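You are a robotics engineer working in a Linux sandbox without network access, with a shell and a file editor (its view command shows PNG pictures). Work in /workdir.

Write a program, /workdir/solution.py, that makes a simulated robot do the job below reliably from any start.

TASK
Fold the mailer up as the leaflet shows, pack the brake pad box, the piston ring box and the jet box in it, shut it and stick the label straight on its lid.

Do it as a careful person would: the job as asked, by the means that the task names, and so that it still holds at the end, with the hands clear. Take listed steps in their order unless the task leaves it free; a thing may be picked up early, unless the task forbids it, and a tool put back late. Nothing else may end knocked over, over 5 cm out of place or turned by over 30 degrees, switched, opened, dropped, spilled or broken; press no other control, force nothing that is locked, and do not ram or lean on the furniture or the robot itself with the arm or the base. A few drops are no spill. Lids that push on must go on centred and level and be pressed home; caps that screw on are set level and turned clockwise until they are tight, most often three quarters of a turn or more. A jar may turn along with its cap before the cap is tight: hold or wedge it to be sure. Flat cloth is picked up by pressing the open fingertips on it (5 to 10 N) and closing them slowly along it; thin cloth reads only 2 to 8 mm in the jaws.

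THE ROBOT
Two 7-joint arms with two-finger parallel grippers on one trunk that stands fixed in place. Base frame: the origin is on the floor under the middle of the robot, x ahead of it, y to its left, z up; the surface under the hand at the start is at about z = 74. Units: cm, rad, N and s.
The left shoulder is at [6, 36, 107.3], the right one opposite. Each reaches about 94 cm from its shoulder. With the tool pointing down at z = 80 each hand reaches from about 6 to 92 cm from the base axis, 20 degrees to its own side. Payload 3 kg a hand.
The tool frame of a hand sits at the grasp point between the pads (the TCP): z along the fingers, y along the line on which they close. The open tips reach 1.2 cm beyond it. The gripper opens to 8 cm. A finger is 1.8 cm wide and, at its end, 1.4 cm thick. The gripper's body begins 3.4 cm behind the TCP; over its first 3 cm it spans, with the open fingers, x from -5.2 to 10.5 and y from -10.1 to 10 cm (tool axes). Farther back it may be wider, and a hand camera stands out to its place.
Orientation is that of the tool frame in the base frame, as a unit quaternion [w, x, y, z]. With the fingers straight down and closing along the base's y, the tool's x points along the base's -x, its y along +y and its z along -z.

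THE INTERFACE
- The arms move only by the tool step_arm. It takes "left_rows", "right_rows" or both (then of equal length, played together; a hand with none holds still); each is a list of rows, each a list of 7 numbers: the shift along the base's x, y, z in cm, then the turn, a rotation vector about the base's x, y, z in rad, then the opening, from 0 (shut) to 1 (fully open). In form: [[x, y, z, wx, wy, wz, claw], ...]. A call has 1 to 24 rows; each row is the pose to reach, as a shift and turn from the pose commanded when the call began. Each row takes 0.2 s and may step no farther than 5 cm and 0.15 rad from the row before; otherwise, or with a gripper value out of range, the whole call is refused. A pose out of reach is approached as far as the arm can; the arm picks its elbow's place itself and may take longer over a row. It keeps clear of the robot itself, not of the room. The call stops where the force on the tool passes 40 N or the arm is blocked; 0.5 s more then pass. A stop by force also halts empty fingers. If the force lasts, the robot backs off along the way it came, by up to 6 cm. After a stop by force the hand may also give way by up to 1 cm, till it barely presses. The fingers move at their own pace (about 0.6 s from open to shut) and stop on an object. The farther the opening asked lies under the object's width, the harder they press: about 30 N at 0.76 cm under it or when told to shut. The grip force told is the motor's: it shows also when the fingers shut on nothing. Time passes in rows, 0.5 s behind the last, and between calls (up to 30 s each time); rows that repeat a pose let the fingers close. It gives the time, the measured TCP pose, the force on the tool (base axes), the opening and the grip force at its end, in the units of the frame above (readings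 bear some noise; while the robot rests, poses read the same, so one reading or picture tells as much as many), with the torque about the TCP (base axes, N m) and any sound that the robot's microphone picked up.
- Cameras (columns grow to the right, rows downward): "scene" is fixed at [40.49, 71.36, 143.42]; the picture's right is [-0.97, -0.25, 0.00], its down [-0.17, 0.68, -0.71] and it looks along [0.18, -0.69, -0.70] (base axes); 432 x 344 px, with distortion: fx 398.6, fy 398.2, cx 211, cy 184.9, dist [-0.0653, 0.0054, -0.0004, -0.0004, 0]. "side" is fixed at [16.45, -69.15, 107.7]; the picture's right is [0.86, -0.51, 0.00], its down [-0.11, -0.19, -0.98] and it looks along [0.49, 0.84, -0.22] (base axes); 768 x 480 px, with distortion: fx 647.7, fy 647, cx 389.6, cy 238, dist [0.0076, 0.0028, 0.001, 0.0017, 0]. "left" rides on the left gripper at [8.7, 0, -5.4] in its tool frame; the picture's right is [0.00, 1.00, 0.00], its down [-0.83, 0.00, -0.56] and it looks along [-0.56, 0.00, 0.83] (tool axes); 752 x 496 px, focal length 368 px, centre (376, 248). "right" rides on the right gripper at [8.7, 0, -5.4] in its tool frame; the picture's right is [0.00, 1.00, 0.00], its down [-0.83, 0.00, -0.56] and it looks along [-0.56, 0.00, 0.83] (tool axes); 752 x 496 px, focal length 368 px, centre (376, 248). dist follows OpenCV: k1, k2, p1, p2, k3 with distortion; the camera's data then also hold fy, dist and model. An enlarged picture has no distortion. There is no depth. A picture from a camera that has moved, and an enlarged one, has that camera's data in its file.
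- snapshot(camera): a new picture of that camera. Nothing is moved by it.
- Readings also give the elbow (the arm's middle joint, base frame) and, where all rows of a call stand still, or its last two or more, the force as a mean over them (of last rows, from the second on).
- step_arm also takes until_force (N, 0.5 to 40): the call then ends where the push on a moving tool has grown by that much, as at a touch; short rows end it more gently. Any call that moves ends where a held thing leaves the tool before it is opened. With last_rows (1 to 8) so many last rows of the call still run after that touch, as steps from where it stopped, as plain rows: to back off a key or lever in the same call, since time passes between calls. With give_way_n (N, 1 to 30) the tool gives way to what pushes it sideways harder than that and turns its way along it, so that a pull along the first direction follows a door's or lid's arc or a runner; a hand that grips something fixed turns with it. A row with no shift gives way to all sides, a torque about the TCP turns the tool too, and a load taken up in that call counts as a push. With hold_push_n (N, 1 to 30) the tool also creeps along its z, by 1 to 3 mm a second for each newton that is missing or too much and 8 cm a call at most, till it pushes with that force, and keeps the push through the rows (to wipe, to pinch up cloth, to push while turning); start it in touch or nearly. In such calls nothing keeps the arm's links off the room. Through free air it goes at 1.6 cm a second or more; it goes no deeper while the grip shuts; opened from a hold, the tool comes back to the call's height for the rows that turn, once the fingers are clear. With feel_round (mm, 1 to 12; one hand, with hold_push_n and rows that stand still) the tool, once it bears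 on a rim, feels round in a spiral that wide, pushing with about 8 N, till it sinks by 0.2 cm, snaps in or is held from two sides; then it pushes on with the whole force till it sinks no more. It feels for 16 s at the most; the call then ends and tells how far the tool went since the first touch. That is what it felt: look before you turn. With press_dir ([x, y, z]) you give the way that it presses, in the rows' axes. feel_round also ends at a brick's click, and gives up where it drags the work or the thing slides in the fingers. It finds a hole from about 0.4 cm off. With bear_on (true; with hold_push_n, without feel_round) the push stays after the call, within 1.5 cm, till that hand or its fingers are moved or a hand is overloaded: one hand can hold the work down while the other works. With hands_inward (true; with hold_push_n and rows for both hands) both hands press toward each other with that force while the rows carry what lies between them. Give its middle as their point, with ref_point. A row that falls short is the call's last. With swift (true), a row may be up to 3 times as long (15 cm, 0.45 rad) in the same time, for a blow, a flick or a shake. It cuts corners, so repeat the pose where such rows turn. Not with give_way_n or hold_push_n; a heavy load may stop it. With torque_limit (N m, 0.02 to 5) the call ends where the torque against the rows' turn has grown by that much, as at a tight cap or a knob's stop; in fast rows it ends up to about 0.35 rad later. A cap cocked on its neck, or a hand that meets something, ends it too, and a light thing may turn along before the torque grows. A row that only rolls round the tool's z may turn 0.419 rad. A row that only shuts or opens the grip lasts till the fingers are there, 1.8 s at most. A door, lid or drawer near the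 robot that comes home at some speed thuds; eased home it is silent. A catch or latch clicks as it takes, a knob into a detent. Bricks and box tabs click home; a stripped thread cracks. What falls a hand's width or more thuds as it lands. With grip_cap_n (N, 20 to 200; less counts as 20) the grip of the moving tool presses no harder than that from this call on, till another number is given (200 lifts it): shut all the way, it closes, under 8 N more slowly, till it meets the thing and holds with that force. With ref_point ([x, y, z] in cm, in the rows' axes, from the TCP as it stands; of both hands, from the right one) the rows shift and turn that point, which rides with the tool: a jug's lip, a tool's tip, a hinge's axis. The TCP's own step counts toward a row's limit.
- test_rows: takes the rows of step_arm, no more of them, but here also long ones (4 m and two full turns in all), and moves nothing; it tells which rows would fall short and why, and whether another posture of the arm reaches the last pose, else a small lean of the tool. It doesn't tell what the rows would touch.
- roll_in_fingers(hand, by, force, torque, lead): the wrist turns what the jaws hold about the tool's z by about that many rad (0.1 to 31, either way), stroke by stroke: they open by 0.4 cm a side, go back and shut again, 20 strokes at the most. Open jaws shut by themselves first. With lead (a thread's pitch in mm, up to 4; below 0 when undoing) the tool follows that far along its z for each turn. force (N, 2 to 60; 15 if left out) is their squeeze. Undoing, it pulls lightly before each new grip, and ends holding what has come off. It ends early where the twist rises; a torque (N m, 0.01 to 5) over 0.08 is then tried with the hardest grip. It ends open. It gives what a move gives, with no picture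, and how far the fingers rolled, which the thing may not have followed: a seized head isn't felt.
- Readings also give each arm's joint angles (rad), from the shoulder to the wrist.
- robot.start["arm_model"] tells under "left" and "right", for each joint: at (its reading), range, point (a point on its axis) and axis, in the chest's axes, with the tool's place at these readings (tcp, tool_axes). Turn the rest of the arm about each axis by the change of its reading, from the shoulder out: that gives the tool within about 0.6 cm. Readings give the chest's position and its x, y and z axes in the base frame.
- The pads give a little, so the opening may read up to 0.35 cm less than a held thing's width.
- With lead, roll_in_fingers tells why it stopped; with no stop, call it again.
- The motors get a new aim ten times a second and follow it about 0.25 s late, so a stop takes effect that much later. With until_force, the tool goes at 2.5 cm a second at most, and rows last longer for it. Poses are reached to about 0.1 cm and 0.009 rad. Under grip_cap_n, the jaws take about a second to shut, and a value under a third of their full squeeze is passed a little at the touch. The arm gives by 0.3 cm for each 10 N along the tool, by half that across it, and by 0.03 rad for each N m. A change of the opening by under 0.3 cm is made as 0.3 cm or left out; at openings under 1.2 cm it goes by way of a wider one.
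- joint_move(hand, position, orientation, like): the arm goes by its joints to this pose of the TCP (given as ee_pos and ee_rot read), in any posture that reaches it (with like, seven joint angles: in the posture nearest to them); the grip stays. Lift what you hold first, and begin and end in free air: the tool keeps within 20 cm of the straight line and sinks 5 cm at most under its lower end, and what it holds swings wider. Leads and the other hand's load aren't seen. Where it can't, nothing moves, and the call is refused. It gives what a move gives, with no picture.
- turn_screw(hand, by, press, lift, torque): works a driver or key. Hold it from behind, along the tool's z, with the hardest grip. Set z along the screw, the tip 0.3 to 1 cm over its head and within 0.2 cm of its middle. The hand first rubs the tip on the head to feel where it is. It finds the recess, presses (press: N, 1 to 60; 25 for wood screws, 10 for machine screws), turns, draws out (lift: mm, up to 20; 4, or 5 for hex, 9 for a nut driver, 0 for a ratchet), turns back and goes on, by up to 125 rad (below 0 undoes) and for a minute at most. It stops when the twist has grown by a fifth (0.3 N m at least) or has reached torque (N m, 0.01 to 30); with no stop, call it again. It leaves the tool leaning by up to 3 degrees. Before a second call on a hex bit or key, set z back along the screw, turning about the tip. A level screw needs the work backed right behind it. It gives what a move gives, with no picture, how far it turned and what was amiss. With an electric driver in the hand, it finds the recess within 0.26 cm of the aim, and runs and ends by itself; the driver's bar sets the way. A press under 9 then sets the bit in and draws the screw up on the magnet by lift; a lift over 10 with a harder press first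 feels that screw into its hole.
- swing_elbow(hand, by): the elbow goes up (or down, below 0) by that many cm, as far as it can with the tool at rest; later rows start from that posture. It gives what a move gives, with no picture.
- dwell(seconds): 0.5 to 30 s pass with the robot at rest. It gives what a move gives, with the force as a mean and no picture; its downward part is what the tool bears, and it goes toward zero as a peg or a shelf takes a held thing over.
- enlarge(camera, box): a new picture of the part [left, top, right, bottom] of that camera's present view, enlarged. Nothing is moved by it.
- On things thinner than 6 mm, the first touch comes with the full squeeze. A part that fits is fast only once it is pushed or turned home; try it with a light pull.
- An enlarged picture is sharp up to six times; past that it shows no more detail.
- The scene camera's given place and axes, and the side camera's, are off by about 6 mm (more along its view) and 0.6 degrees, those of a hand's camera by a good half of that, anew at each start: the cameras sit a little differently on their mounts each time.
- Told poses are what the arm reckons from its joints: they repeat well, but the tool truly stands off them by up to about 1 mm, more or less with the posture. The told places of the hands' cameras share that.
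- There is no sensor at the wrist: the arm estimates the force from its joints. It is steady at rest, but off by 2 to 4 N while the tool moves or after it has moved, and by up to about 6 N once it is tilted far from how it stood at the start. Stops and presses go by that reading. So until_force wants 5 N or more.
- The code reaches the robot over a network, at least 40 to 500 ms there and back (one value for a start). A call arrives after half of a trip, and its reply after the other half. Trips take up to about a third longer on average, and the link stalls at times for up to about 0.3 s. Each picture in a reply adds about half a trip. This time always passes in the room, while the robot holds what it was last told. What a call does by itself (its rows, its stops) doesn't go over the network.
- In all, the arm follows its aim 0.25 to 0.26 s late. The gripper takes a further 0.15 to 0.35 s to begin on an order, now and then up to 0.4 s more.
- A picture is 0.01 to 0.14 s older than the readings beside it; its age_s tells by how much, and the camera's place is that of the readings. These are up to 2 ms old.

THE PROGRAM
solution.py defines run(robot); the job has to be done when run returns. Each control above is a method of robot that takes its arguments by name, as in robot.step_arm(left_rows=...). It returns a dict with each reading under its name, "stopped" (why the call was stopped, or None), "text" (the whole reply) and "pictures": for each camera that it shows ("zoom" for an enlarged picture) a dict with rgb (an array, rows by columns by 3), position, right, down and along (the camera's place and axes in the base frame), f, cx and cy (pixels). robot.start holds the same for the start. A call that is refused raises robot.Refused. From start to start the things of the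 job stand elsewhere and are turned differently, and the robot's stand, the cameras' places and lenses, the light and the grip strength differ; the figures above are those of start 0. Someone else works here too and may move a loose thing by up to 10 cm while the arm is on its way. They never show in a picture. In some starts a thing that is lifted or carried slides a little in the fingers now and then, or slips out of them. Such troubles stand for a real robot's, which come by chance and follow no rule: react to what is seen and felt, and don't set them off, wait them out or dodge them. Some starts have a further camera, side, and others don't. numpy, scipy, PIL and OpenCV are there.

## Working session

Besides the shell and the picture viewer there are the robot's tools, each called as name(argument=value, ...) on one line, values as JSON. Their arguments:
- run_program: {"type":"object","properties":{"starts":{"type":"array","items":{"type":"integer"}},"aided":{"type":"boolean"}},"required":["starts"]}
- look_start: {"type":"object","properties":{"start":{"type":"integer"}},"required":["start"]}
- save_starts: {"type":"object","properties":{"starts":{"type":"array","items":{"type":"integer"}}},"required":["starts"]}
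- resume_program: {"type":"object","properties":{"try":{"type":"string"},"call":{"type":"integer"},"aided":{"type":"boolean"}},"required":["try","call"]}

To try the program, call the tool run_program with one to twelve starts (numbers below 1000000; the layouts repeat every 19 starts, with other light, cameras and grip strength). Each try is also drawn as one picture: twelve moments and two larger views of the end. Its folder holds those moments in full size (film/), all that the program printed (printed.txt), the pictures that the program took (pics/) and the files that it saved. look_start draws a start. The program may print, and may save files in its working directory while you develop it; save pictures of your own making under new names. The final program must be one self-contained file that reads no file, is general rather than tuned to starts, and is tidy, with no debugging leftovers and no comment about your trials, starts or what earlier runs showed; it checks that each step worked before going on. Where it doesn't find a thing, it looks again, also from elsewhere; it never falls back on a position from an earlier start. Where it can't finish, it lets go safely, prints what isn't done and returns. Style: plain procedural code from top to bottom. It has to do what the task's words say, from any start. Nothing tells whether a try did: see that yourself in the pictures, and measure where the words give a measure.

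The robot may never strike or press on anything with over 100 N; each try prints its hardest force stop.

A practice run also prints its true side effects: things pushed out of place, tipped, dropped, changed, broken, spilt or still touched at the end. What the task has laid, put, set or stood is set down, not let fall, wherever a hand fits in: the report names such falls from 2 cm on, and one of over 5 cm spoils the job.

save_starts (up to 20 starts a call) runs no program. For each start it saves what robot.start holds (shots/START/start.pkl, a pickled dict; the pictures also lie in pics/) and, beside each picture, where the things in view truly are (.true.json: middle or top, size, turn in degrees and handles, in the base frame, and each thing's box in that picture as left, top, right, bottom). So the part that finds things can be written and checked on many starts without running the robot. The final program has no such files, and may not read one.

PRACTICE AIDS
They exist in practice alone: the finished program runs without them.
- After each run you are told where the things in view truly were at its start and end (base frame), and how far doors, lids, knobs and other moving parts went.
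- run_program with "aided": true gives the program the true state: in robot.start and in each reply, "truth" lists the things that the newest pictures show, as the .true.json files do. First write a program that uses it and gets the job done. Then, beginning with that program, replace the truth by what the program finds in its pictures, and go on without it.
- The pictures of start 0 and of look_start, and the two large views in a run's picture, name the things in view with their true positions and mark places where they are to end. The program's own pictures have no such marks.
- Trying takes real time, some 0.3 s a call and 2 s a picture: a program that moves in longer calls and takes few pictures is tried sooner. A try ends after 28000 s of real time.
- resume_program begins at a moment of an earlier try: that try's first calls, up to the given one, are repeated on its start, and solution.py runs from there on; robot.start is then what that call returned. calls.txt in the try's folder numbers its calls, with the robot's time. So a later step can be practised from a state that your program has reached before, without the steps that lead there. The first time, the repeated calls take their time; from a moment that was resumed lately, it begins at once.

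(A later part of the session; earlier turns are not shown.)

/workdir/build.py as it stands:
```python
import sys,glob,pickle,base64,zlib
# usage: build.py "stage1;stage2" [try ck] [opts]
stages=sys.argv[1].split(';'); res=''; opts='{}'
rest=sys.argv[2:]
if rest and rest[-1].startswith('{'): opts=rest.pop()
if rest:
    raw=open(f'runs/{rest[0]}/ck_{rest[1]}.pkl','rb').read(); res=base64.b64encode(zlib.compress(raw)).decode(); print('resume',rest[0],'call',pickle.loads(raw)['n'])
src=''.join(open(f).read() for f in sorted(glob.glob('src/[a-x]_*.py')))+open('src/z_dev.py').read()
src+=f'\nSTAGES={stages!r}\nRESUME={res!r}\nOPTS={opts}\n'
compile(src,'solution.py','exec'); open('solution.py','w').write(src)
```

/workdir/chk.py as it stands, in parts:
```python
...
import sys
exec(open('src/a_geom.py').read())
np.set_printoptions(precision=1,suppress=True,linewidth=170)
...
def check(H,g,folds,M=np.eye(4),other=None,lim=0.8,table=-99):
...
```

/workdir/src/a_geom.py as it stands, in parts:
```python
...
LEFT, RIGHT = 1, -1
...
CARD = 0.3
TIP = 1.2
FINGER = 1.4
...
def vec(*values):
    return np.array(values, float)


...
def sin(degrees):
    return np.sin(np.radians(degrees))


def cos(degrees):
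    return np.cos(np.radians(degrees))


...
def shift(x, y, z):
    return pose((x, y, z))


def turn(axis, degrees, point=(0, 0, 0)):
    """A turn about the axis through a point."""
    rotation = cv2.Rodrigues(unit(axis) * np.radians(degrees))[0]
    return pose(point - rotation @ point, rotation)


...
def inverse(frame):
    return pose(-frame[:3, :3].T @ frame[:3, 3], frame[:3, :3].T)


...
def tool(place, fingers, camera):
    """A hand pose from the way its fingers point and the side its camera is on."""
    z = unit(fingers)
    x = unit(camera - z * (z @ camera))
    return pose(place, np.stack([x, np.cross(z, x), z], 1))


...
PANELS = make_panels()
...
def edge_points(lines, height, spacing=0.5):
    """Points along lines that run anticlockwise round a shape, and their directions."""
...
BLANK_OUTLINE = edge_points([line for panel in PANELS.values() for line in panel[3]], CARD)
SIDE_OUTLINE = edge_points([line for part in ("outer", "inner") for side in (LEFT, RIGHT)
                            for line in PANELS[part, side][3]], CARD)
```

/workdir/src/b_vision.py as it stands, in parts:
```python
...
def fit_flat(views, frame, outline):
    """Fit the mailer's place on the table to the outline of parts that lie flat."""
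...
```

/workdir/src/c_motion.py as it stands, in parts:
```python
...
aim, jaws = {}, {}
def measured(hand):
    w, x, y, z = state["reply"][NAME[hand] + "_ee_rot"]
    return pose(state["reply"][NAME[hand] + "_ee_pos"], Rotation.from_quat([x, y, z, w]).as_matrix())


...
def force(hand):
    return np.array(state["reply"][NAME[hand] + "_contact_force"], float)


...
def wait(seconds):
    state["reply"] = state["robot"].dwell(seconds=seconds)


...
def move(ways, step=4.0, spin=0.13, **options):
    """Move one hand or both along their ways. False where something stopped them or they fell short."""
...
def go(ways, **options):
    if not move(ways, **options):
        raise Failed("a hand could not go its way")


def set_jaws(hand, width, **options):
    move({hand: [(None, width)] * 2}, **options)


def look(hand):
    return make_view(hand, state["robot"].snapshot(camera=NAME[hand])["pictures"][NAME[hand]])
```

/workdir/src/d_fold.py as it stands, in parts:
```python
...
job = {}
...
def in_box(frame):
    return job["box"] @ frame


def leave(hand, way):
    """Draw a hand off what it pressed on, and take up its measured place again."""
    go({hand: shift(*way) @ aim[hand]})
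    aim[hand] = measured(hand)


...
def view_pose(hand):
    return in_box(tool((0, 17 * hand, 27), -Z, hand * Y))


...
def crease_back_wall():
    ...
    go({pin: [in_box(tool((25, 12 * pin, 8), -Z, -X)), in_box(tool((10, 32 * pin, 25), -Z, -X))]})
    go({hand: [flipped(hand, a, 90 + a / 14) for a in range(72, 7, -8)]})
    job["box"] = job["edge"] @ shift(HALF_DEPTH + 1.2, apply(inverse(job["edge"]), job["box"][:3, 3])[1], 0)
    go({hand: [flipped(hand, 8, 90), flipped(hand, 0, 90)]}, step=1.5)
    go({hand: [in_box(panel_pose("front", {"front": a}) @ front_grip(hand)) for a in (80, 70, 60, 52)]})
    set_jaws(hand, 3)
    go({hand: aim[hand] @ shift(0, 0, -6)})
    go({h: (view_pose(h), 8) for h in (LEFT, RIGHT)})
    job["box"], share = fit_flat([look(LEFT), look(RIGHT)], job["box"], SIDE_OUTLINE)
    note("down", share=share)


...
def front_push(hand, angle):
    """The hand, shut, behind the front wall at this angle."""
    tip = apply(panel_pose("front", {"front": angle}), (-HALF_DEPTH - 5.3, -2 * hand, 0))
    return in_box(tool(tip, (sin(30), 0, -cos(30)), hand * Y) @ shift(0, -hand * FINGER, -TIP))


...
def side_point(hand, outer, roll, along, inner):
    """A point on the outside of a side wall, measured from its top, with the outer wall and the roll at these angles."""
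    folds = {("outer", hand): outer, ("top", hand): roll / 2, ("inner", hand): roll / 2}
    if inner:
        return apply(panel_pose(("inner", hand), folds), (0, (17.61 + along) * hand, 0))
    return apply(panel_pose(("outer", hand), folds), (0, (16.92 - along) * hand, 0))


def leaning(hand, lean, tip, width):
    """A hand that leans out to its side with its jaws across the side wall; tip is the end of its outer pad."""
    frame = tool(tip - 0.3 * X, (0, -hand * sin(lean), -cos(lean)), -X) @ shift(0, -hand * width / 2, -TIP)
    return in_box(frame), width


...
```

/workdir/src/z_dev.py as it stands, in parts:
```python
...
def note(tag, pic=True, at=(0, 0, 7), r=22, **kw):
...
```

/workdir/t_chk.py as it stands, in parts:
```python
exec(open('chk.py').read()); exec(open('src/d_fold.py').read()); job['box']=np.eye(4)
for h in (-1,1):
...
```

View /workdir/runs/029_start0/m0.jpg

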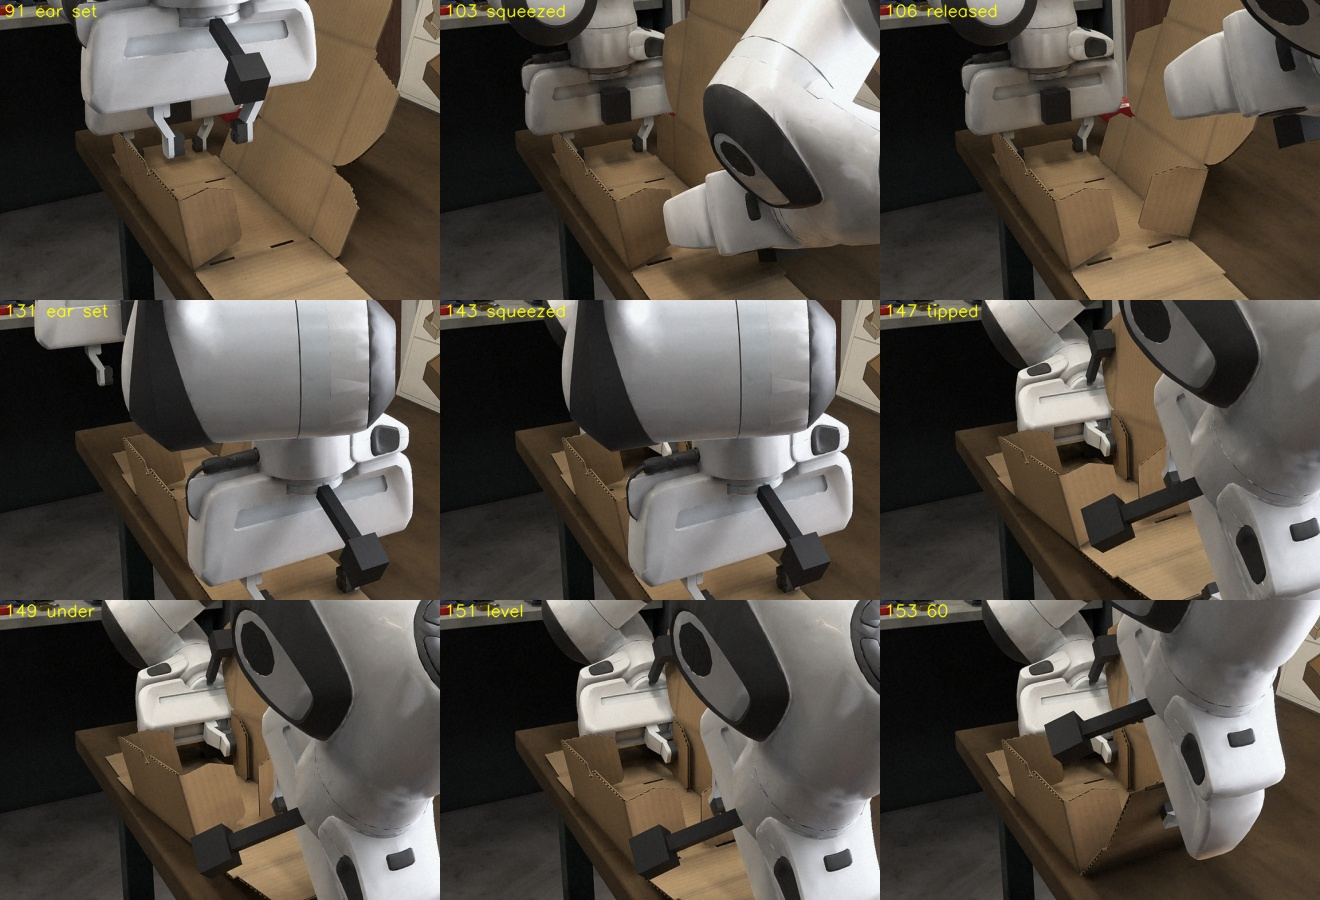

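```bash
cd /workdir && ls runs/029_start0
```

```text
calls.txt
ck_103.pkl
ck_106.pkl
ck_126.pkl
ck_131.pkl
ck_137.pkl
ck_143.pkl
ck_147.pkl
ck_149.pkl
ck_151.pkl
ck_153.pkl
ck_155.pkl
ck_159.pkl
ck_162.pkl
ck_69.pkl
ck_73.pkl
ck_86.pkl
ck_91.pkl
ck_97.pkl
ck_fold_ears.pkl
ck_raise_side_wallRIGHT.pkl
film
film.png
m0.jpg
m1.jpg
pics
printed.txt
solution.py
```

```bash
cd /workdir && python3 - <<'E'
s=open('src/a_geom.py').read()
old=s[s.index("SIDE_OUTLINE = "):]
s=s.replace(old,'''

def side_outline(*sides):
    return edge_points([line for part in ("outer", "inner") for side in sides for line in PANELS[part, side][3]], CARD)
''').replace("CARD)\n\n\n\ndef side_outline","CARD)\n\n\ndef side_outline")
open('src/a_geom.py','w').write(s)
s=open('src/d_fold.py').read()
s=s.replace("SIDE_OUTLINE","side_outline(LEFT, RIGHT)")
i=s.index("def leaning(hand, lean, tip, width):")
s=s[:i]+'''def leaning(hand, lean, tip, width, pad=1):
    """A hand that leans out to its side with its jaws across the side wall; tip is the end of its outer (1) or inner (-1) pad."""
    frame = tool(tip - 0.3 * X, (0, -hand * sin(lean), -cos(lean)), -X) @ shift(0, -pad * hand * width / 2, -TIP)
    return in_box(frame), width


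def raise_side_wall(hand):
    """Tip the box with the other hand, get a finger under the side wall, stand it up and begin the roll."""
    go({hand: (view_pose(hand), 8)})
    job["box"], share = fit_flat([look(hand)], job["box"], side_outline(hand))
    note("fit", pic=False, share=share)
    level = aim[-hand]
    tipped = in_box(turn(X, 6 * hand, vec(0, -14.7 * hand, 0))) @ inverse(job["box"]) @ level
    under = leaning(hand, 45, vec(0, 22.9 * hand, 1.7), 8)[0]
    outside = shift(*(2.5 * hand * job["box"][:3, 1])) @ under
    go({hand: [shift(0, 0, 14) @ outside, shift(0, 0, 3) @ outside]})
    go({-hand: tipped}, spin=0.03)
    go({hand: [outside, under]}, step=0.8)
    way = []
    for outer in range(12, 91, 6):
        sunk = np.interp(outer, (12, 40, 90), (2.0, 2.8, 3.8))
        edge = side_point(hand, outer, outer / 9, 6.84, True)
        slant = min(45, 90 - outer * 10 / 9)
        way.append(leaning(hand, 45, edge - sunk * vec(0, hand * sin(slant), cos(slant)), 8))
    go({hand: way[:1], -hand: level}, step=0.5, spin=0.03)
    go({hand: way[1:]}, step=0.8)
    note("90")
    go({hand: [leaning(hand, 45, side_point(hand, 90, roll, 2.8, True), 8) for roll in range(15, 56, 5)]}, step=0.4)
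    note("55")


def roll_pose(hand, roll):
    """The hand with one fingertip on the outer wall and one on the inner."""
    low = side_point(hand, 90, roll, np.interp(roll, (65, 100, 170), (1.3, 3.2, 3.5)), False)
    high = side_point(hand, 90, roll, np.interp(roll, (65, 100, 170), (2.8, 3.5, 3.5)), True)
    span = high - low
    return leaning(hand, np.degrees(np.arctan2(span[2], -hand * span[1])), low, np.linalg.norm(span))


def roll_side_wall(hand):
    spot = side_point(hand, 90, 55, 2.8, True)
    go({hand: [leaning(hand, 45, spot, width) for width in np.linspace(8, 1.5, 12)] + [leaning(hand, 45, spot, 1.5)] * 2})
    spot = side_point(hand, 90, 48, 2.8, True)
    go({hand: [leaning(hand, 45, spot, width, -1) for width in (1.5, 1.5, 2, 2.5, 3, 3.5, 4, 4.5, 5, 5, 5)]}, step=0.4)
    note("changed")
    way = [roll_pose(hand, roll) for roll in range(65, 171, 5)]
    go({hand: way[:8]}, step=0.4, spin=0.05)
    note("100")
    go({hand: way[8:14]}, step=0.4, spin=0.05)
    note("130")
    go({hand: way[14:]}, step=0.4, spin=0.05)
    note("170")
    go({hand: (in_box(tool((-0.3, 9.5 * hand, 3.5 + TIP), -Z, -X)), 1.6)})
    set_jaws(hand, 0)
    note("locked")
'''
open('src/d_fold.py','w').write(s)
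E
python3 build.py "raise_side_wall(RIGHT);roll_side_wall(RIGHT)" 029_start0 fold_ears
```

```text
resume 029_start0 call 144
```

resume_program(try="029_start0", call=144, aided=true)

```text
start 0: the program ran to its end; ended at 366 s after 18 calls; force stops 1, the hardest at 44 N; side effects: parcel back is still touched; parcel left dust is still touched; parcel left back ear is still touched; parcel right inner is still touched; picture: runs/030_start0/film.png
truly, at the start (base frame, cm): mailer middle [49.4, 1.0, 74.1], turned -87.0 degrees; brake pad box middle [58.8, 34.4, 74.9], turned -2.0 degrees; mailer inside top [49.8, 1.0, 74.3], turned -87.0 degrees; piston ring box middle [67.0, 32.9, 74.8], turned -112.0 degrees; jet box middle [69.6, 21.7, 74.8], turned -85.0 degrees; label middle [71.1, -24.0, 81.5], turned -107.0 degrees; label feeder middle [75.0, -25.2, 77.7], turned -107.0 degrees; mailer right back ear middle [59.6, -10.7, 74.1], turned to 0.0 degrees (shut 90.0, open 0.0); mailer right lid wing middle [69.3, -9.3, 74.1], turned to 0.0 degrees (shut 90.0, open 0.0); mailer right wall top middle [50.3, -16.3, 74.1], turned to 0.0 degrees (shut 90.0, open 0.0); mailer right outer wall middle [50.1, -12.4, 74.1], turned to 0.0 degrees (shut 90.0, open 0.0); mailer right inner wall middle [50.6, -20.1, 74.1], turned to 0.0 degrees (shut 90.0, open 0.0); mailer left inner wall middle [48.2, 22.0, 74.1], turned to 0.0 degrees (shut 90.0, open 0.0); mailer back wall middle [59.1, 1.5, 74.1], turned to -0.0 degrees (shut 90.0, open 0.0); mailer left wall top middle [48.4, 18.2, 74.1], turned to 0.0 degrees (shut 90.0, open 0.0); mailer lid middle [68.6, 2.0, 74.1], turned to -0.0 degrees (shut 90.0, open 0.0)
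truly, at the end (base frame, cm): mailer middle [43.3, 1.5, 74.2], turned -88.0 degrees; brake pad box middle [58.8, 34.4, 74.9], turned -2.0 degrees; mailer inside top [43.7, 1.5, 74.3], turned -88.0 degrees; piston ring box middle [67.0, 32.9, 74.8], turned -112.0 degrees; jet box middle [69.6, 21.7, 74.8], turned -85.0 degrees; label middle [71.1, -24.0, 81.5], turned -107.0 degrees; mailer left back ear middle [49.0, 8.4, 77.6], turned to 172.0 degrees (shut 90.0, open 0.0); mailer right inner wall middle [43.6, -9.2, 81.0], turned to 0.4 degrees (shut 90.0, open 0.0); mailer right wall top middle [43.7, -12.8, 79.6], turned to 109.1 degrees (shut 90.0, open 0.0); mailer right front ear middle [39.7, -8.3, 77.9], turned to 85.4 degrees (shut 90.0, open 0.0); mailer right outer wall middle [43.6, -10.7, 76.8], turned to 48.1 degrees (shut 90.0, open 0.0); mailer right back ear middle [47.0, -7.6, 77.6], turned to 95.6 degrees (shut 90.0, open 0.0); mailer right lid wing middle [50.9, -9.7, 87.2], turned to -0.8 degrees (shut 90.0, open 0.0); mailer left outer wall middle [42.9, 14.9, 74.2], turned to 0.4 degrees (shut 90.0, open 0.0); mailer back wall middle [49.5, 1.7, 77.7], turned to 88.3 degrees (shut 90.0, open 0.0); mailer left lid wing middle [50.5, 13.0, 87.2], turned to -6.6 degrees (shut 90.0, open 0.0)
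truly, parts that move: mailer right back ear turns from 90 (shut) to 0 (open) degrees: 0 at the start, 0 to 172 on the way, 95.6 at the end; mailer right lid wing turns from 90 (shut) to 0 (open) degrees: 0 at the start, -5.6 to 1.2 on the way, -0.8 at the end; mailer right wall top turns from 90 (shut) to 0 (open) degrees: 0 at the start, -0.4 to 112.1 on the way, 109.1 at the end; mailer right outer wall turns from 90 (shut) to 0 (open) degrees: 0 at the start, -2.1 to 90.5 on the way, 48.1 at the end; mailer right inner wall turns from 90 (shut) to 0 (open) degrees: 0 at the start, -3.9 to 12 on the way, 0.4 at the end; mailer left inner wall turns from 90 (shut) to 0 (open) degrees: 0 at the start, 0 to 0.3 on the way, 0.2 at the end; mailer back wall turns from 90 (shut) to 0 (open) degrees: -0 at the start, -0 to 89.3 on the way, 88.3 at the end; mailer left wall top turns from 90 (shut) to 0 (open) degrees: 0 at the start, -0.3 to 1 on the way, 1 at the end
[148] fit: B=88 F=79 Lbe=172 Lfe=100 Lw=-6 lid=-8 M=[ 0.2 -0.   0.2 -0.1  0. ] | L[1 1 3] 0.49 R[-1 -1 -1] 7.97 share=1.0
[155] 90: B=88 Lbe=172 Lfe=100 Lw=-7 lid=-8 Ri=5 Ro=90 Rt=6 M=[ 0.2 -0.   0.2 -0.1  0. ] | L[ 1  2 -2] 0.49 R[ 2 -2  0] 7.97
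[157] 55: B=88 Lbe=172 Lfe=100 Lw=-6 lid=-7 Ri=12 Ro=90 Rt=36 M=[ 0.1  0.1  0.2 -0.1  0. ] | L[ 0  4 -3] 0.49 R[ 2 -1  8] 7.94
[160] changed: B=88 Lbe=172 Lw=-6 Rbe=96 Rfe=79 Ri=-4 Ro=46 Rt=112 M=[ 0.1  0.1  0.2 -0.1  0. ] | L[ 0  3 -2] 0.49 R[ -2 -10  27] 4.82
  #161 stopped in row 4 (right hand): the force on the tool passed its limit at 44 N (the readings are from stops so far: 1, the hardest at 44 N stopped in row 4 (right hand): the force on the tool passed its limit at 44 N (the readings are from after the stop); the commanded pose is now the measured one
FAILED in roll_side_wall(RIGHT) a hand could not go its way [747, 423]
[162] failed: B=88 Lbe=172 Lw=-7 Rbe=96 Rfe=86 Ro=48 Rt=109 M=[ 0.2  0.3  0.2 -0.1  0. ] | L[-1  2 -2] 0.49 R[ 1 -2 10] 4.39
```

View /workdir/runs/030_start0/m0.jpg

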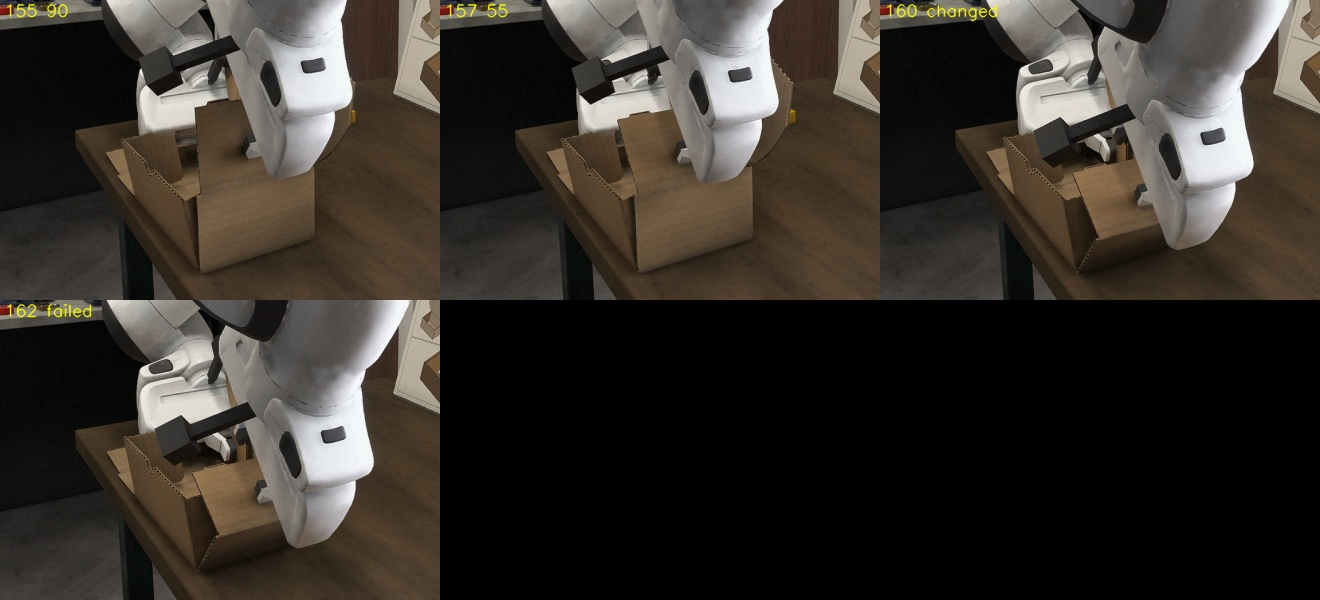

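```bash
cd /workdir && python3 - <<'E'
s=open('src/d_fold.py').read()
s=s.replace('''    folds = {("outer", hand): outer, ("top", hand): roll / 2, ("inner", hand): roll / 2}
''','''    first = np.interp(roll, (0, 100, 180), (0, 68, 90))
    folds = {("outer", hand): outer, ("top", hand): first, ("inner", hand): roll - first}
''')
old=s[s.index("def leaning(hand"):s.index("def raise_side_wall")]
s=s.replace(old,'''def leaning(hand, lean, tip, width, inner=False):
    """A hand that leans out to its side with its jaws across the side wall.

    tip is the end of the outer finger's pad, or with inner the far edge of the inner fingertip.
    """
    across = width / 2 + FINGER if inner else -width / 2
    return in_box(tool(tip - 0.3 * X, (0, -hand * sin(lean), -cos(lean)), -X) @ shift(0, hand * across, -TIP)), width


''')
s=s.replace("(2.0, 2.8, 3.8))","(2.0, 2.8, 3.3))")
old=s[s.index('    note("90")'):s.index("    way = [roll_pose(hand, roll)")]
s=s.replace(old,'''    bend = [leaning(hand, 45, side_point(hand, 90, roll, 3.3, True), 8) for roll in range(15, 41, 5)]
    go({hand: bend}, step=0.4)
    note("bent")
    wait(8)
    go({hand: bend[::-1] + way[:4:-1]})
    clear = aim[hand] @ shift(0, 0, -5)
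    go({hand: [clear] + [(clear @ shift(0, 4 * hand, 0), 0)] * 4})
    note("rest")


def roll_pose(hand, roll):
    """The hand with one fingertip on the outer wall and one on the inner."""
    low = side_point(hand, 90, roll, np.interp(roll, (60, 100, 170), (1.2, 2.8, 3.5)), False)
    high = side_point(hand, 90, roll, np.interp(roll, (60, 100, 170), (2.2, 3.0, 3.5)), True)
    span = high - low
    return leaning(hand, np.degrees(np.arctan2(span[2], -hand * span[1])), low, np.linalg.norm(span))


def roll_side_wall(hand):
    def push(outer, roll, width):
        return leaning(hand, 45, side_point(hand, outer, roll, 3.5, True), width, inner=True)

    go({hand: push(32, 20, 0)})
    go({hand: [push(outer, 20, 0) for outer in range(35, 91, 5)] + [push(90, roll, 0) for roll in (26, 32, 38)]}, step=0.6)
    note("pushed")
    go({hand: [push(90, 38, width) for width in (1.5, 1.5, 2, 2.5, 3, 3.5, 4, 4.5, 4.5, 4.5)]})
    note("opened")
''')
s=s.replace("for roll in range(65, 171, 5)]\n    go({hand: way[:8]}","for roll in range(60, 171, 5)]\n    go({hand: way[:9]}").replace("way[8:14]","way[9:15]").replace("way[14:]","way[15:]")
open('src/d_fold.py','w').write(s)
E
cat > t_chk.py <<'E'
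exec(open('chk.py').read()); exec(open('src/d_fold.py').read()); job['box']=np.eye(4)
for h in (-1,1):
  def F(o,r): f=np.interp(r,(0,100,180),(0,68,90)); return {'front':85,'back':90,('front ear',h):92,('back ear',h):92,('outer',h):o,('top',h):f,('inner',h):r-f}
  for o,r,w in ((32,20,0),(50,20,0),(90,38,0),(90,38,4.5)):
    H,g=leaning(h,45,side_point(h,o,r,3.5,True),w,True); print(o,r,H[:3,3],check(H,g,F(max(o,50),r),lim=1))
  H,g=roll_pose(h,60); print(H[:3,3],H[:3,2],g,check(H,g,F(90,60),lim=.5))
  a=leaning(h,45,vec(0,17*h,8),8)[0]; print((a@shift(0,4*h,0))[:3,3],leaning(h,45,vec(0,17*h,8),0)[0][:3,3])
E
python3 t_chk.py; python3 build.py "raise_side_wall(RIGHT);roll_side_wall(RIGHT)" 029_start0 fold_ears
```

```text
32 20 [ -0.3 -20.4   6.9] 
50 20 [ -0.3 -17.9   9.3] f+/Rinner=0.0
90 38 [-0.3 -9.4 10.5] f+/Rinner=0.0 f-/Rtop=0.7 f-/Rinner=0.2
90 38 [ -0.3 -10.9   9. ] f+/Rinner=0.0
[-0.3 -9.7  8.3] [ 0.   0.8 -0.6] 3.8243940493836726 f+/Rinner=0.0 f-/Router=0.0
[ -0.3 -17.8   8.8] [ -0.3 -17.8   8.8]
32 20 [-0.3 20.4  6.9] 
50 20 [-0.3 17.9  9.3] f-/Linner=0.0
90 38 [-0.3  9.4 10.5] f+/Ltop=0.7 f+/Linner=0.2 f-/Linner=0.0
90 38 [-0.3 10.9  9. ] f-/Linner=0.0
[-0.3  9.7  8.3] [ 0.  -0.8 -0.6] 3.8243940493836726 f+/Louter=0.0 f-/Linner=0.1
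[-0.3 17.8  8.8] [-0.3 17.8  8.8]
resume 029_start0 call 144
```

resume_program(try="029_start0", call=144, aided=true)

```text
start 0: the program ran to its end; ended at 392 s after 31 calls; force stops 0; side effects: parcel back is still touched; parcel left dust is still touched; parcel left back ear is still touched; parcel right side is still touched; parcel right inner is still touched; picture: runs/031_start0/film.png
truly, at the start (base frame, cm): mailer middle [49.4, 1.0, 74.1], turned -87.0 degrees; brake pad box middle [58.8, 34.4, 74.9], turned -2.0 degrees; mailer inside top [49.8, 1.0, 74.3], turned -87.0 degrees; piston ring box middle [67.0, 32.9, 74.8], turned -112.0 degrees; jet box middle [69.6, 21.7, 74.8], turned -85.0 degrees; label middle [71.1, -24.0, 81.5], turned -107.0 degrees; label feeder middle [75.0, -25.2, 77.7], turned -107.0 degrees; mailer right back ear middle [59.6, -10.7, 74.1], turned to 0.0 degrees (shut 90.0, open 0.0); mailer right lid wing middle [69.3, -9.3, 74.1], turned to 0.0 degrees (shut 90.0, open 0.0); mailer right wall top middle [50.3, -16.3, 74.1], turned to 0.0 degrees (shut 90.0, open 0.0); mailer right outer wall middle [50.1, -12.4, 74.1], turned to 0.0 degrees (shut 90.0, open 0.0); mailer right inner wall middle [50.6, -20.1, 74.1], turned to 0.0 degrees (shut 90.0, open 0.0); mailer left inner wall middle [48.2, 22.0, 74.1], turned to 0.0 degrees (shut 90.0, open 0.0); mailer back wall middle [59.1, 1.5, 74.1], turned to -0.0 degrees (shut 90.0, open 0.0); mailer left wall top middle [48.4, 18.2, 74.1], turned to 0.0 degrees (shut 90.0, open 0.0); mailer lid middle [68.6, 2.0, 74.1], turned to -0.0 degrees (shut 90.0, open 0.0)
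truly, at the end (base frame, cm): mailer middle [43.3, 1.2, 74.2], turned -88.0 degrees; brake pad box middle [58.8, 34.4, 74.9], turned -2.0 degrees; mailer inside top [43.7, 1.2, 74.3], turned -88.0 degrees; piston ring box middle [67.0, 32.9, 74.8], turned -112.0 degrees; jet box middle [69.6, 21.7, 74.8], turned -85.0 degrees; label middle [71.1, -24.0, 81.5], turned -107.0 degrees; mailer right inner wall middle [43.6, -8.0, 78.1], turned to 120.7 degrees (shut 90.0, open 0.0); mailer right outer wall middle [43.6, -8.6, 77.7], turned to 90.3 degrees (shut 90.0, open 0.0); mailer left back ear middle [48.9, 8.1, 77.6], turned to 172.0 degrees (shut 90.0, open 0.0); mailer right wall top middle [43.6, -8.3, 81.4], turned to 58.9 degrees (shut 90.0, open 0.0); mailer right front ear middle [39.7, -8.4, 77.9], turned to 90.0 degrees (shut 90.0, open 0.0); mailer right back ear middle [47.1, -8.2, 77.7], turned to 89.9 degrees (shut 90.0, open 0.0); mailer left outer wall middle [42.8, 14.6, 74.2], turned to 0.3 degrees (shut 90.0, open 0.0); mailer back wall middle [49.5, 1.4, 77.7], turned to 88.1 degrees (shut 90.0, open 0.0); mailer left lid wing middle [50.5, 12.8, 87.1], turned to -6.8 degrees (shut 90.0, open 0.0); mailer left front ear middle [39.0, 10.0, 77.9], turned to 99.9 degrees (shut 90.0, open 0.0)
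truly, parts that move: mailer right back ear turns from 90 (shut) to 0 (open) degrees: 0 at the start, 0 to 103.1 on the way, 89.9 at the end; mailer right lid wing turns from 90 (shut) to 0 (open) degrees: 0 at the start, -0.8 to 0 on the way, -0.8 at the end; mailer right wall top turns from 90 (shut) to 0 (open) degrees: 0 at the start, -0.3 to 70.5 on the way, 58.9 at the end; mailer right outer wall turns from 90 (shut) to 0 (open) degrees: 0 at the start, 0 to 90.7 on the way, 90.3 at the end; mailer right inner wall turns from 90 (shut) to 0 (open) degrees: 0 at the start, 0 to 120.7 on the way, 120.7 at the end; mailer left inner wall turns from 90 (shut) to 0 (open) degrees: 0 at the start, 0 to 0.2 on the way, 0.2 at the end; mailer back wall turns from 90 (shut) to 0 (open) degrees: -0 at the start, -0 to 88.4 on the way, 88.1 at the end; mailer left wall top turns from 90 (shut) to 0 (open) degrees: 0 at the start, -0.2 to 1 on the way, 1 at the end
[148] fit: B=88 F=79 Lbe=172 Lfe=100 Lw=-6 lid=-8 M=[ 0.2 -0.   0.2 -0.1  0. ] | L[1 1 3] 0.49 R[-1 -1 -1] 7.97 share=1.0
[156] bent: B=88 Lbe=172 Lfe=100 Lw=-7 lid=-7 Ri=12 Ro=90 Rt=25 M=[ 0.2  0.1  0.1 -0.1  0. ] | L[-1  4  2] 0.49 R[ 1 -4  4] 7.97
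[160] rest: B=88 Lbe=172 Lfe=100 Lw=-7 lid=-7 Rt=12 M=[ 0.3 -0.   0.1 -0.1  0. ] | L[0 0 2] 0.49 R[1 1 0] 0.00
[164] pushed: B=88 Lbe=172 Lw=-7 Rbe=96 Rfe=102 Ri=10 Ro=90 Rt=25 M=[ 0.3 -0.   0.2 -0.1  0. ] | L[0 1 2] 0.49 R[ 1 -3  3] 0.00
[166] opened: B=88 Lbe=172 Lw=-7 Rbe=96 Rfe=102 Ri=10 Ro=90 Rt=25 M=[ 0.2  0.1  0.1 -0.1  0. ] | L[1 2 1] 0.49 R[2 1 4] 4.57
[168] 100: B=88 Lbe=172 Lw=-6 Rbe=103 Rfe=102 Ri=25 Ro=91 Rt=70 M=[ 0.2  0.2  0.1 -0.1  0. ] | L[ 1  3 -1] 0.49 R[ 1 -3  9] 4.50
[170] 130: B=88 Lbe=172 Lfe=100 Lw=-7 Rbe=96 Rfe=93 Ri=67 Ro=90 Rt=63 M=[ 0.2 -0.   0.1 -0.1  0. ] | L[ 0  0 -1] 0.49 R[2 0 4] 3.64
[172] 170: B=88 Lbe=172 Lfe=100 Lw=-7 Rbe=91 Rfe=89 Ri=108 Ro=89 Rt=56 M=[ 0.2 -0.   0.2 -0.1  0. ] | L[ 0  1 -1] 0.49 R[1 0 9] 1.76
[175] locked: B=88 Lbe=172 Lfe=100 Lw=-7 Rbe=90 Rfe=90 Ri=121 Ro=90 Rt=59 M=[ 0.2 -0.   0.2 -0.1  0. ] | L[-1  0 -2] 0.49 R[3 1 4] 0.88
```

View /workdir/runs/031_start0/m0.jpg

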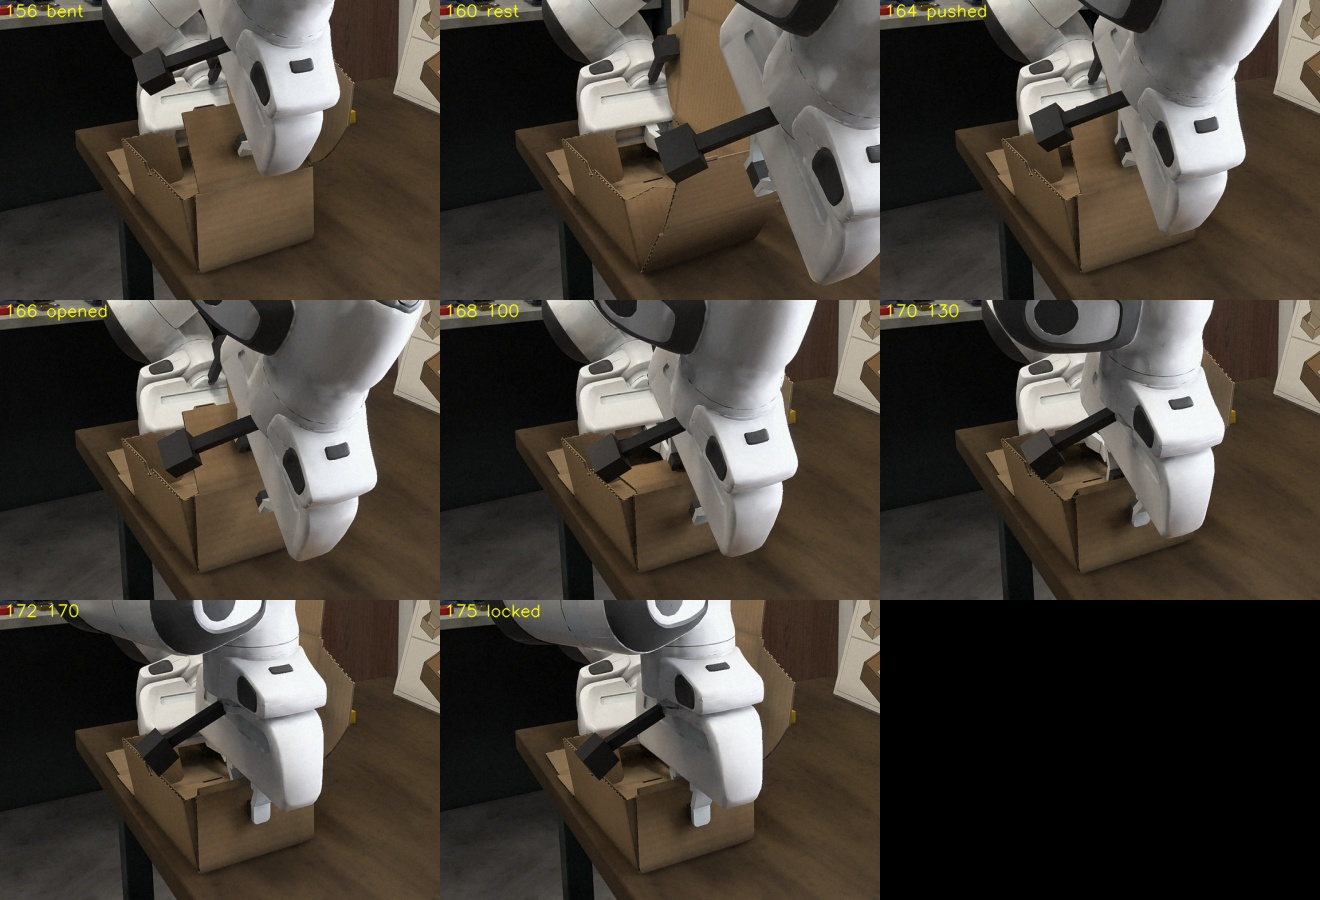

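```bash
cd /workdir && cat > src/x_exp.py <<'E'


def palm(hand):
    set_jaws(hand, 1.4)
    note("loose", pic=False)
    for f in (8, 12):
        aim[hand] = measured(hand)
        move({hand: shift(0, 0, -1.5) @ aim[hand]}, step=0.1, until_force=f)
        note("palm", z=(inverse(job["box"]) @ measured(hand))[2, 3])
    go({hand: shift(0, 0, -0.7) @ aim[hand]}, step=0.1)
    note("palm", z=(inverse(job["box"]) @ measured(hand))[2, 3])
    set_jaws(hand, 0)
    note("shut")
    go({hand: [(shift(0, 0, 0.7) @ aim[hand], 1.5), (None, 3), (None, 3)]})
    go({hand: shift(0, 0, 12) @ aim[hand]})
    note("off")


def overfold(hand):
    for a in range(143, 171, 5):
        ok = move({hand: front_push(hand, a)}, step=0.2)
        note("push %d" % a, pic=False)
        if not ok or np.linalg.norm(force(hand)) > 25: break
    wait(20)
    note("held")
    go({hand: [front_push(hand, a) for a in range(a, 59, -5)]}, step=1.0)
    leave(hand, (0, 0, 6))
    note("set")
E
python3 build.py "palm(RIGHT)" 031_start0 175
```

```text
resume 031_start0 call 175
```

resume_program(try="031_start0", call=175, aided=true)

```text
start 0: the program ran to its end; ended at 407 s after 14 calls; force stops 0; side effects: parcel back is still touched; parcel left dust is still touched; parcel left back ear is still touched; picture: runs/032_start0/film.png
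truly, at the start (base frame, cm): mailer middle [49.4, 1.0, 74.1], turned -87.0 degrees; brake pad box middle [58.8, 34.4, 74.9], turned -2.0 degrees; mailer inside top [49.8, 1.0, 74.3], turned -87.0 degrees; piston ring box middle [67.0, 32.9, 74.8], turned -112.0 degrees; jet box middle [69.6, 21.7, 74.8], turned -85.0 degrees; label middle [71.1, -24.0, 81.5], turned -107.0 degrees; label feeder middle [75.0, -25.2, 77.7], turned -107.0 degrees; mailer right back ear middle [59.6, -10.7, 74.1], turned to 0.0 degrees (shut 90.0, open 0.0); mailer right lid wing middle [69.3, -9.3, 74.1], turned to 0.0 degrees (shut 90.0, open 0.0); mailer right wall top middle [50.3, -16.3, 74.1], turned to 0.0 degrees (shut 90.0, open 0.0); mailer right outer wall middle [50.1, -12.4, 74.1], turned to 0.0 degrees (shut 90.0, open 0.0); mailer right inner wall middle [50.6, -20.1, 74.1], turned to 0.0 degrees (shut 90.0, open 0.0); mailer left inner wall middle [48.2, 22.0, 74.1], turned to 0.0 degrees (shut 90.0, open 0.0); mailer back wall middle [59.1, 1.5, 74.1], turned to -0.0 degrees (shut 90.0, open 0.0); mailer left wall top middle [48.4, 18.2, 74.1], turned to 0.0 degrees (shut 90.0, open 0.0); mailer lid middle [68.6, 2.0, 74.1], turned to -0.0 degrees (shut 90.0, open 0.0)
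truly, at the end (base frame, cm): mailer middle [43.3, 1.1, 74.2], turned -88.0 degrees; brake pad box middle [58.8, 34.4, 74.9], turned -2.0 degrees; mailer inside top [43.7, 1.1, 74.3], turned -88.0 degrees; piston ring box middle [67.0, 32.9, 74.8], turned -112.0 degrees; jet box middle [69.6, 21.7, 74.8], turned -85.0 degrees; label middle [71.1, -24.0, 81.5], turned -107.0 degrees; mailer left back ear middle [48.9, 8.1, 77.6], turned to 172.0 degrees (shut 90.0, open 0.0); mailer left outer wall middle [42.8, 14.5, 74.2], turned to 0.2 degrees (shut 90.0, open 0.0); mailer back wall middle [49.6, 1.4, 77.7], turned to 88.1 degrees (shut 90.0, open 0.0); mailer right inner wall middle [43.8, -9.9, 81.8], turned to 68.8 degrees (shut 90.0, open 0.0); mailer right lid wing middle [51.2, -9.9, 87.2], turned to -0.8 degrees (shut 90.0, open 0.0); mailer left lid wing middle [50.5, 12.8, 87.2], turned to -6.9 degrees (shut 90.0, open 0.0); mailer left front ear middle [39.0, 9.9, 77.9], turned to 99.9 degrees (shut 90.0, open 0.0); mailer left wall top middle [42.6, 18.4, 74.2], turned to 0.9 degrees (shut 90.0, open 0.0); mailer right wall top middle [43.9, -13.1, 80.1], turned to 36.9 degrees (shut 90.0, open 0.0); mailer lid middle [50.7, 1.4, 87.2], turned to -7.3 degrees (shut 90.0, open 0.0)
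truly, parts that move: mailer right back ear turns from 90 (shut) to 0 (open) degrees: 0 at the start, 0 to 103.1 on the way, 89.6 at the end; mailer right lid wing turns from 90 (shut) to 0 (open) degrees: 0 at the start, -0.8 to 0 on the way, -0.8 at the end; mailer right wall top turns from 90 (shut) to 0 (open) degrees: 0 at the start, -0.3 to 70.5 on the way, 36.9 at the end; mailer right outer wall turns from 90 (shut) to 0 (open) degrees: 0 at the start, 0 to 90.7 on the way, 89.2 at the end; mailer right inner wall turns from 90 (shut) to 0 (open) degrees: 0 at the start, 0 to 120.7 on the way, 68.8 at the end; mailer left inner wall turns from 90 (shut) to 0 (open) degrees: 0 at the start, 0 to 0.2 on the way, 0.2 at the end; mailer back wall turns from 90 (shut) to 0 (open) degrees: -0 at the start, -0 to 88.4 on the way, 88.1 at the end; mailer left wall top turns from 90 (shut) to 0 (open) degrees: 0 at the start, -0.2 to 1 on the way, 0.9 at the end
[178] loose: B=88 Lbe=172 Lfe=100 Lw=-7 Rbe=90 Rfe=90 Ri=118 Ro=90 Rt=57 M=[ 0.2 -0.   0.2 -0.1  0. ] | L[ 0  0 -1] 0.49 R[2 2 1] 1.40
[180] palm: B=88 Lbe=172 Lfe=100 Lw=-7 Rbe=90 Rfe=90 Ri=115 Ro=90 Rt=59 M=[ 0.2 -0.1  0.2 -0.1  0. ] | L[ 0  0 -2] 0.49 R[ 1 -1  1] 1.40 z=4.26
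[182] palm: B=88 Lbe=172 Lfe=100 Lw=-7 Rbe=90 Rfe=90 Ri=112 Ro=90 Rt=61 M=[ 0.2 -0.1  0.2 -0.1  0. ] | L[ 0  0 -2] 0.49 R[0 0 2] 1.40 z=4.24
[184] palm: B=88 Lbe=172 Lfe=100 Lw=-7 Rbe=90 Rfe=90 Ri=108 Ro=90 Rt=65 M=[ 0.2 -0.1  0.2 -0.1  0. ] | L[ 1  0 -2] 0.49 R[-2  0 18] 1.42 z=4.18
[186] shut: B=88 Lbe=172 Lfe=100 Lw=-7 Rbe=90 Rfe=90 Ri=110 Ro=90 Rt=70 M=[ 0.2 -0.1  0.2 -0.1  0. ] | L[ 1  2 -2] 0.49 R[-2 -4 17] 0.94
[189] off: B=88 Lbe=172 Lfe=100 Lw=-7 lid=-7 Ri=69 Rt=37 M=[ 0.2 -0.1  0.2 -0.1  0. ] | L[ 1  2 -1] 0.49 R[ 2  1 -1] 3.02
```

```bash
cd /workdir && python3 build.py "overfold(RIGHT)" 029_start0 69
```

```text
resume 029_start0 call 69
```

resume_program(try="029_start0", call=69, aided=true)

```text
start 0: the program ran to its end; ended at 142 s after 15 calls; force stops 1, the hardest at 45 N; side effects: parcel front is still touched; parcel left inner is still touched; picture: runs/033_start0/film.png
truly, at the start (base frame, cm): mailer middle [49.4, 1.0, 74.1], turned -87.0 degrees; brake pad box middle [58.8, 34.4, 74.9], turned -2.0 degrees; mailer inside top [49.8, 1.0, 74.3], turned -87.0 degrees; piston ring box middle [67.0, 32.9, 74.8], turned -112.0 degrees; jet box middle [69.6, 21.7, 74.8], turned -85.0 degrees; label middle [71.1, -24.0, 81.5], turned -107.0 degrees; label feeder middle [75.0, -25.2, 77.7], turned -107.0 degrees; mailer right back ear middle [59.6, -10.7, 74.1], turned to 0.0 degrees (shut 90.0, open 0.0); mailer right lid wing middle [69.3, -9.3, 74.1], turned to 0.0 degrees (shut 90.0, open 0.0); mailer right wall top middle [50.3, -16.3, 74.1], turned to 0.0 degrees (shut 90.0, open 0.0); mailer right outer wall middle [50.1, -12.4, 74.1], turned to 0.0 degrees (shut 90.0, open 0.0); mailer right inner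 wall middle [50.6, -20.1, 74.1], turned to 0.0 degrees (shut 90.0, open 0.0); mailer left inner wall middle [48.2, 22.0, 74.1], turned to 0.0 degrees (shut 90.0, open 0.0); mailer back wall middle [59.1, 1.5, 74.1], turned to -0.0 degrees (shut 90.0, open 0.0); mailer left wall top middle [48.4, 18.2, 74.1], turned to 0.0 degrees (shut 90.0, open 0.0); mailer lid middle [68.6, 2.0, 74.1], turned to -0.0 degrees (shut 90.0, open 0.0)
truly, at the end (base frame, cm): mailer middle [43.7, 1.6, 74.1], turned -90.0 degrees; brake pad box middle [58.8, 34.4, 74.9], turned -2.0 degrees; mailer inside top [44.1, 1.6, 74.3], turned -90.0 degrees; piston ring box middle [67.0, 32.9, 74.8], turned -112.0 degrees; jet box middle [69.6, 21.7, 74.8], turned -85.0 degrees; label middle [71.1, -24.0, 81.5], turned -107.0 degrees; mailer left inner wall middle [43.8, 22.7, 74.1], turned to 0.2 degrees (shut 90.0, open 0.0); mailer front wall middle [40.8, 1.6, 75.6], turned to 155.1 degrees (shut 90.0, open 0.0); mailer left wall top middle [43.8, 18.9, 74.2], turned to -0.2 degrees (shut 90.0, open 0.0); mailer left outer wall middle [43.8, 15.0, 74.2], turned to 0.0 degrees (shut 90.0, open 0.0); mailer left front ear middle [39.7, 12.5, 77.7], turned to -58.8 degrees (shut 90.0, open 0.0); mailer left back ear middle [51.4, 13.8, 77.2], turned to 0.6 degrees (shut 90.0, open 0.0); mailer back wall middle [51.5, 1.6, 77.3], turned to 62.9 degrees (shut 90.0, open 0.0); mailer right front ear middle [39.7, -9.3, 77.7], turned to -58.8 degrees (shut 90.0, open 0.0); mailer right outer wall middle [43.7, -11.8, 74.2], turned to 0.0 degrees (shut 90.0, open 0.0); mailer left lid wing middle [55.9, 12.9, 85.8], turned to 0.6 degrees (shut 90.0, open 0.0)
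truly, parts that move: mailer right back ear turns from 90 (shut) to 0 (open) degrees: 0 at the start, 0 to 0.6 on the way, 0.6 at the end; mailer right lid wing turns from 90 (shut) to 0 (open) degrees: 0 at the start, 0 to 1.2 on the way, 1.2 at the end; mailer right wall top turns from 90 (shut) to 0 (open) degrees: 0 at the start, 0 to 0.1 on the way, 0.1 at the end; mailer right outer wall turns from 90 (shut) to 0 (open) degrees: 0 at the start, 0 to 0.1 on the way, 0 at the end; mailer right inner wall turns from 90 (shut) to 0 (open) degrees: 0 at the start, 0 to 0 on the way, 0 at the end; mailer left inner wall turns from 90 (shut) to 0 (open) degrees: 0 at the start, 0 to 0.3 on the way, 0.2 at the end; mailer back wall turns from 90 (shut) to 0 (open) degrees: -0 at the start, -0 to 62.9 on the way, 62.9 at the end; mailer left wall top turns from 90 (shut) to 0 (open) degrees: 0 at the start, -0.3 to 0.2 on the way, -0.2 at the end
[72] push 143: B=63 F=138 Lfe=-3 Rfe=-3 M=[ 0.2 -0.1  0.1  0.3  0. ] | L[-3  0 21] 6.98 R[-2  0  9] 0.00
[74] push 148: B=63 F=140 Lfe=-7 Rfe=-7 M=[ 0.2 -0.1  0.1  0.3  0. ] | L[-3  0 21] 6.98 R[-5  0 10] 0.00
[76] push 153: B=63 F=144 Lfe=-14 Rfe=-14 M=[ 0.2 -0.1  0.1  0.3  0. ] | L[-3  0 22] 6.98 R[-4 -1 16] 0.00
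[78] push 158: B=63 F=146 Lfe=-21 Rfe=-21 M=[ 0.2 -0.1  0.1  0.3  0. ] | L[-3  0 22] 6.98 R[-7 -4 22] 0.00
[80] push 163: B=63 F=150 Lfe=-28 Rfe=-28 M=[ 0.2 -0.1  0.1  0.3  0. ] | L[-3  0 22] 6.98 R[-8 -6 28] 0.00
[82] held: B=63 F=157 Lfe=-62 Rfe=-62 M=[ 0.2 -0.1  0.1  0.3  0. ] | L[-3  0 22] 6.98 R[-2 -1 17] 0.00
  #83 stopped in row 4 (right hand): the force on the tool passed its limit at 45 N (the readings are from stops so far: 1, the hardest at 45 N stopped in row 4 (right hand): the force on the tool passed its limit at 45 N (the readings are from after the stop); the commanded pose is now the measured one
FAILED in overfold(RIGHT) a hand could not go its way [793, 423]
[84] failed: B=63 F=155 Lfe=-59 Rfe=-59 M=[0.6 0.  0.1 0.3 0. ] | L[1 1 0] 6.95 R[ 5  0 16] 0.83
```

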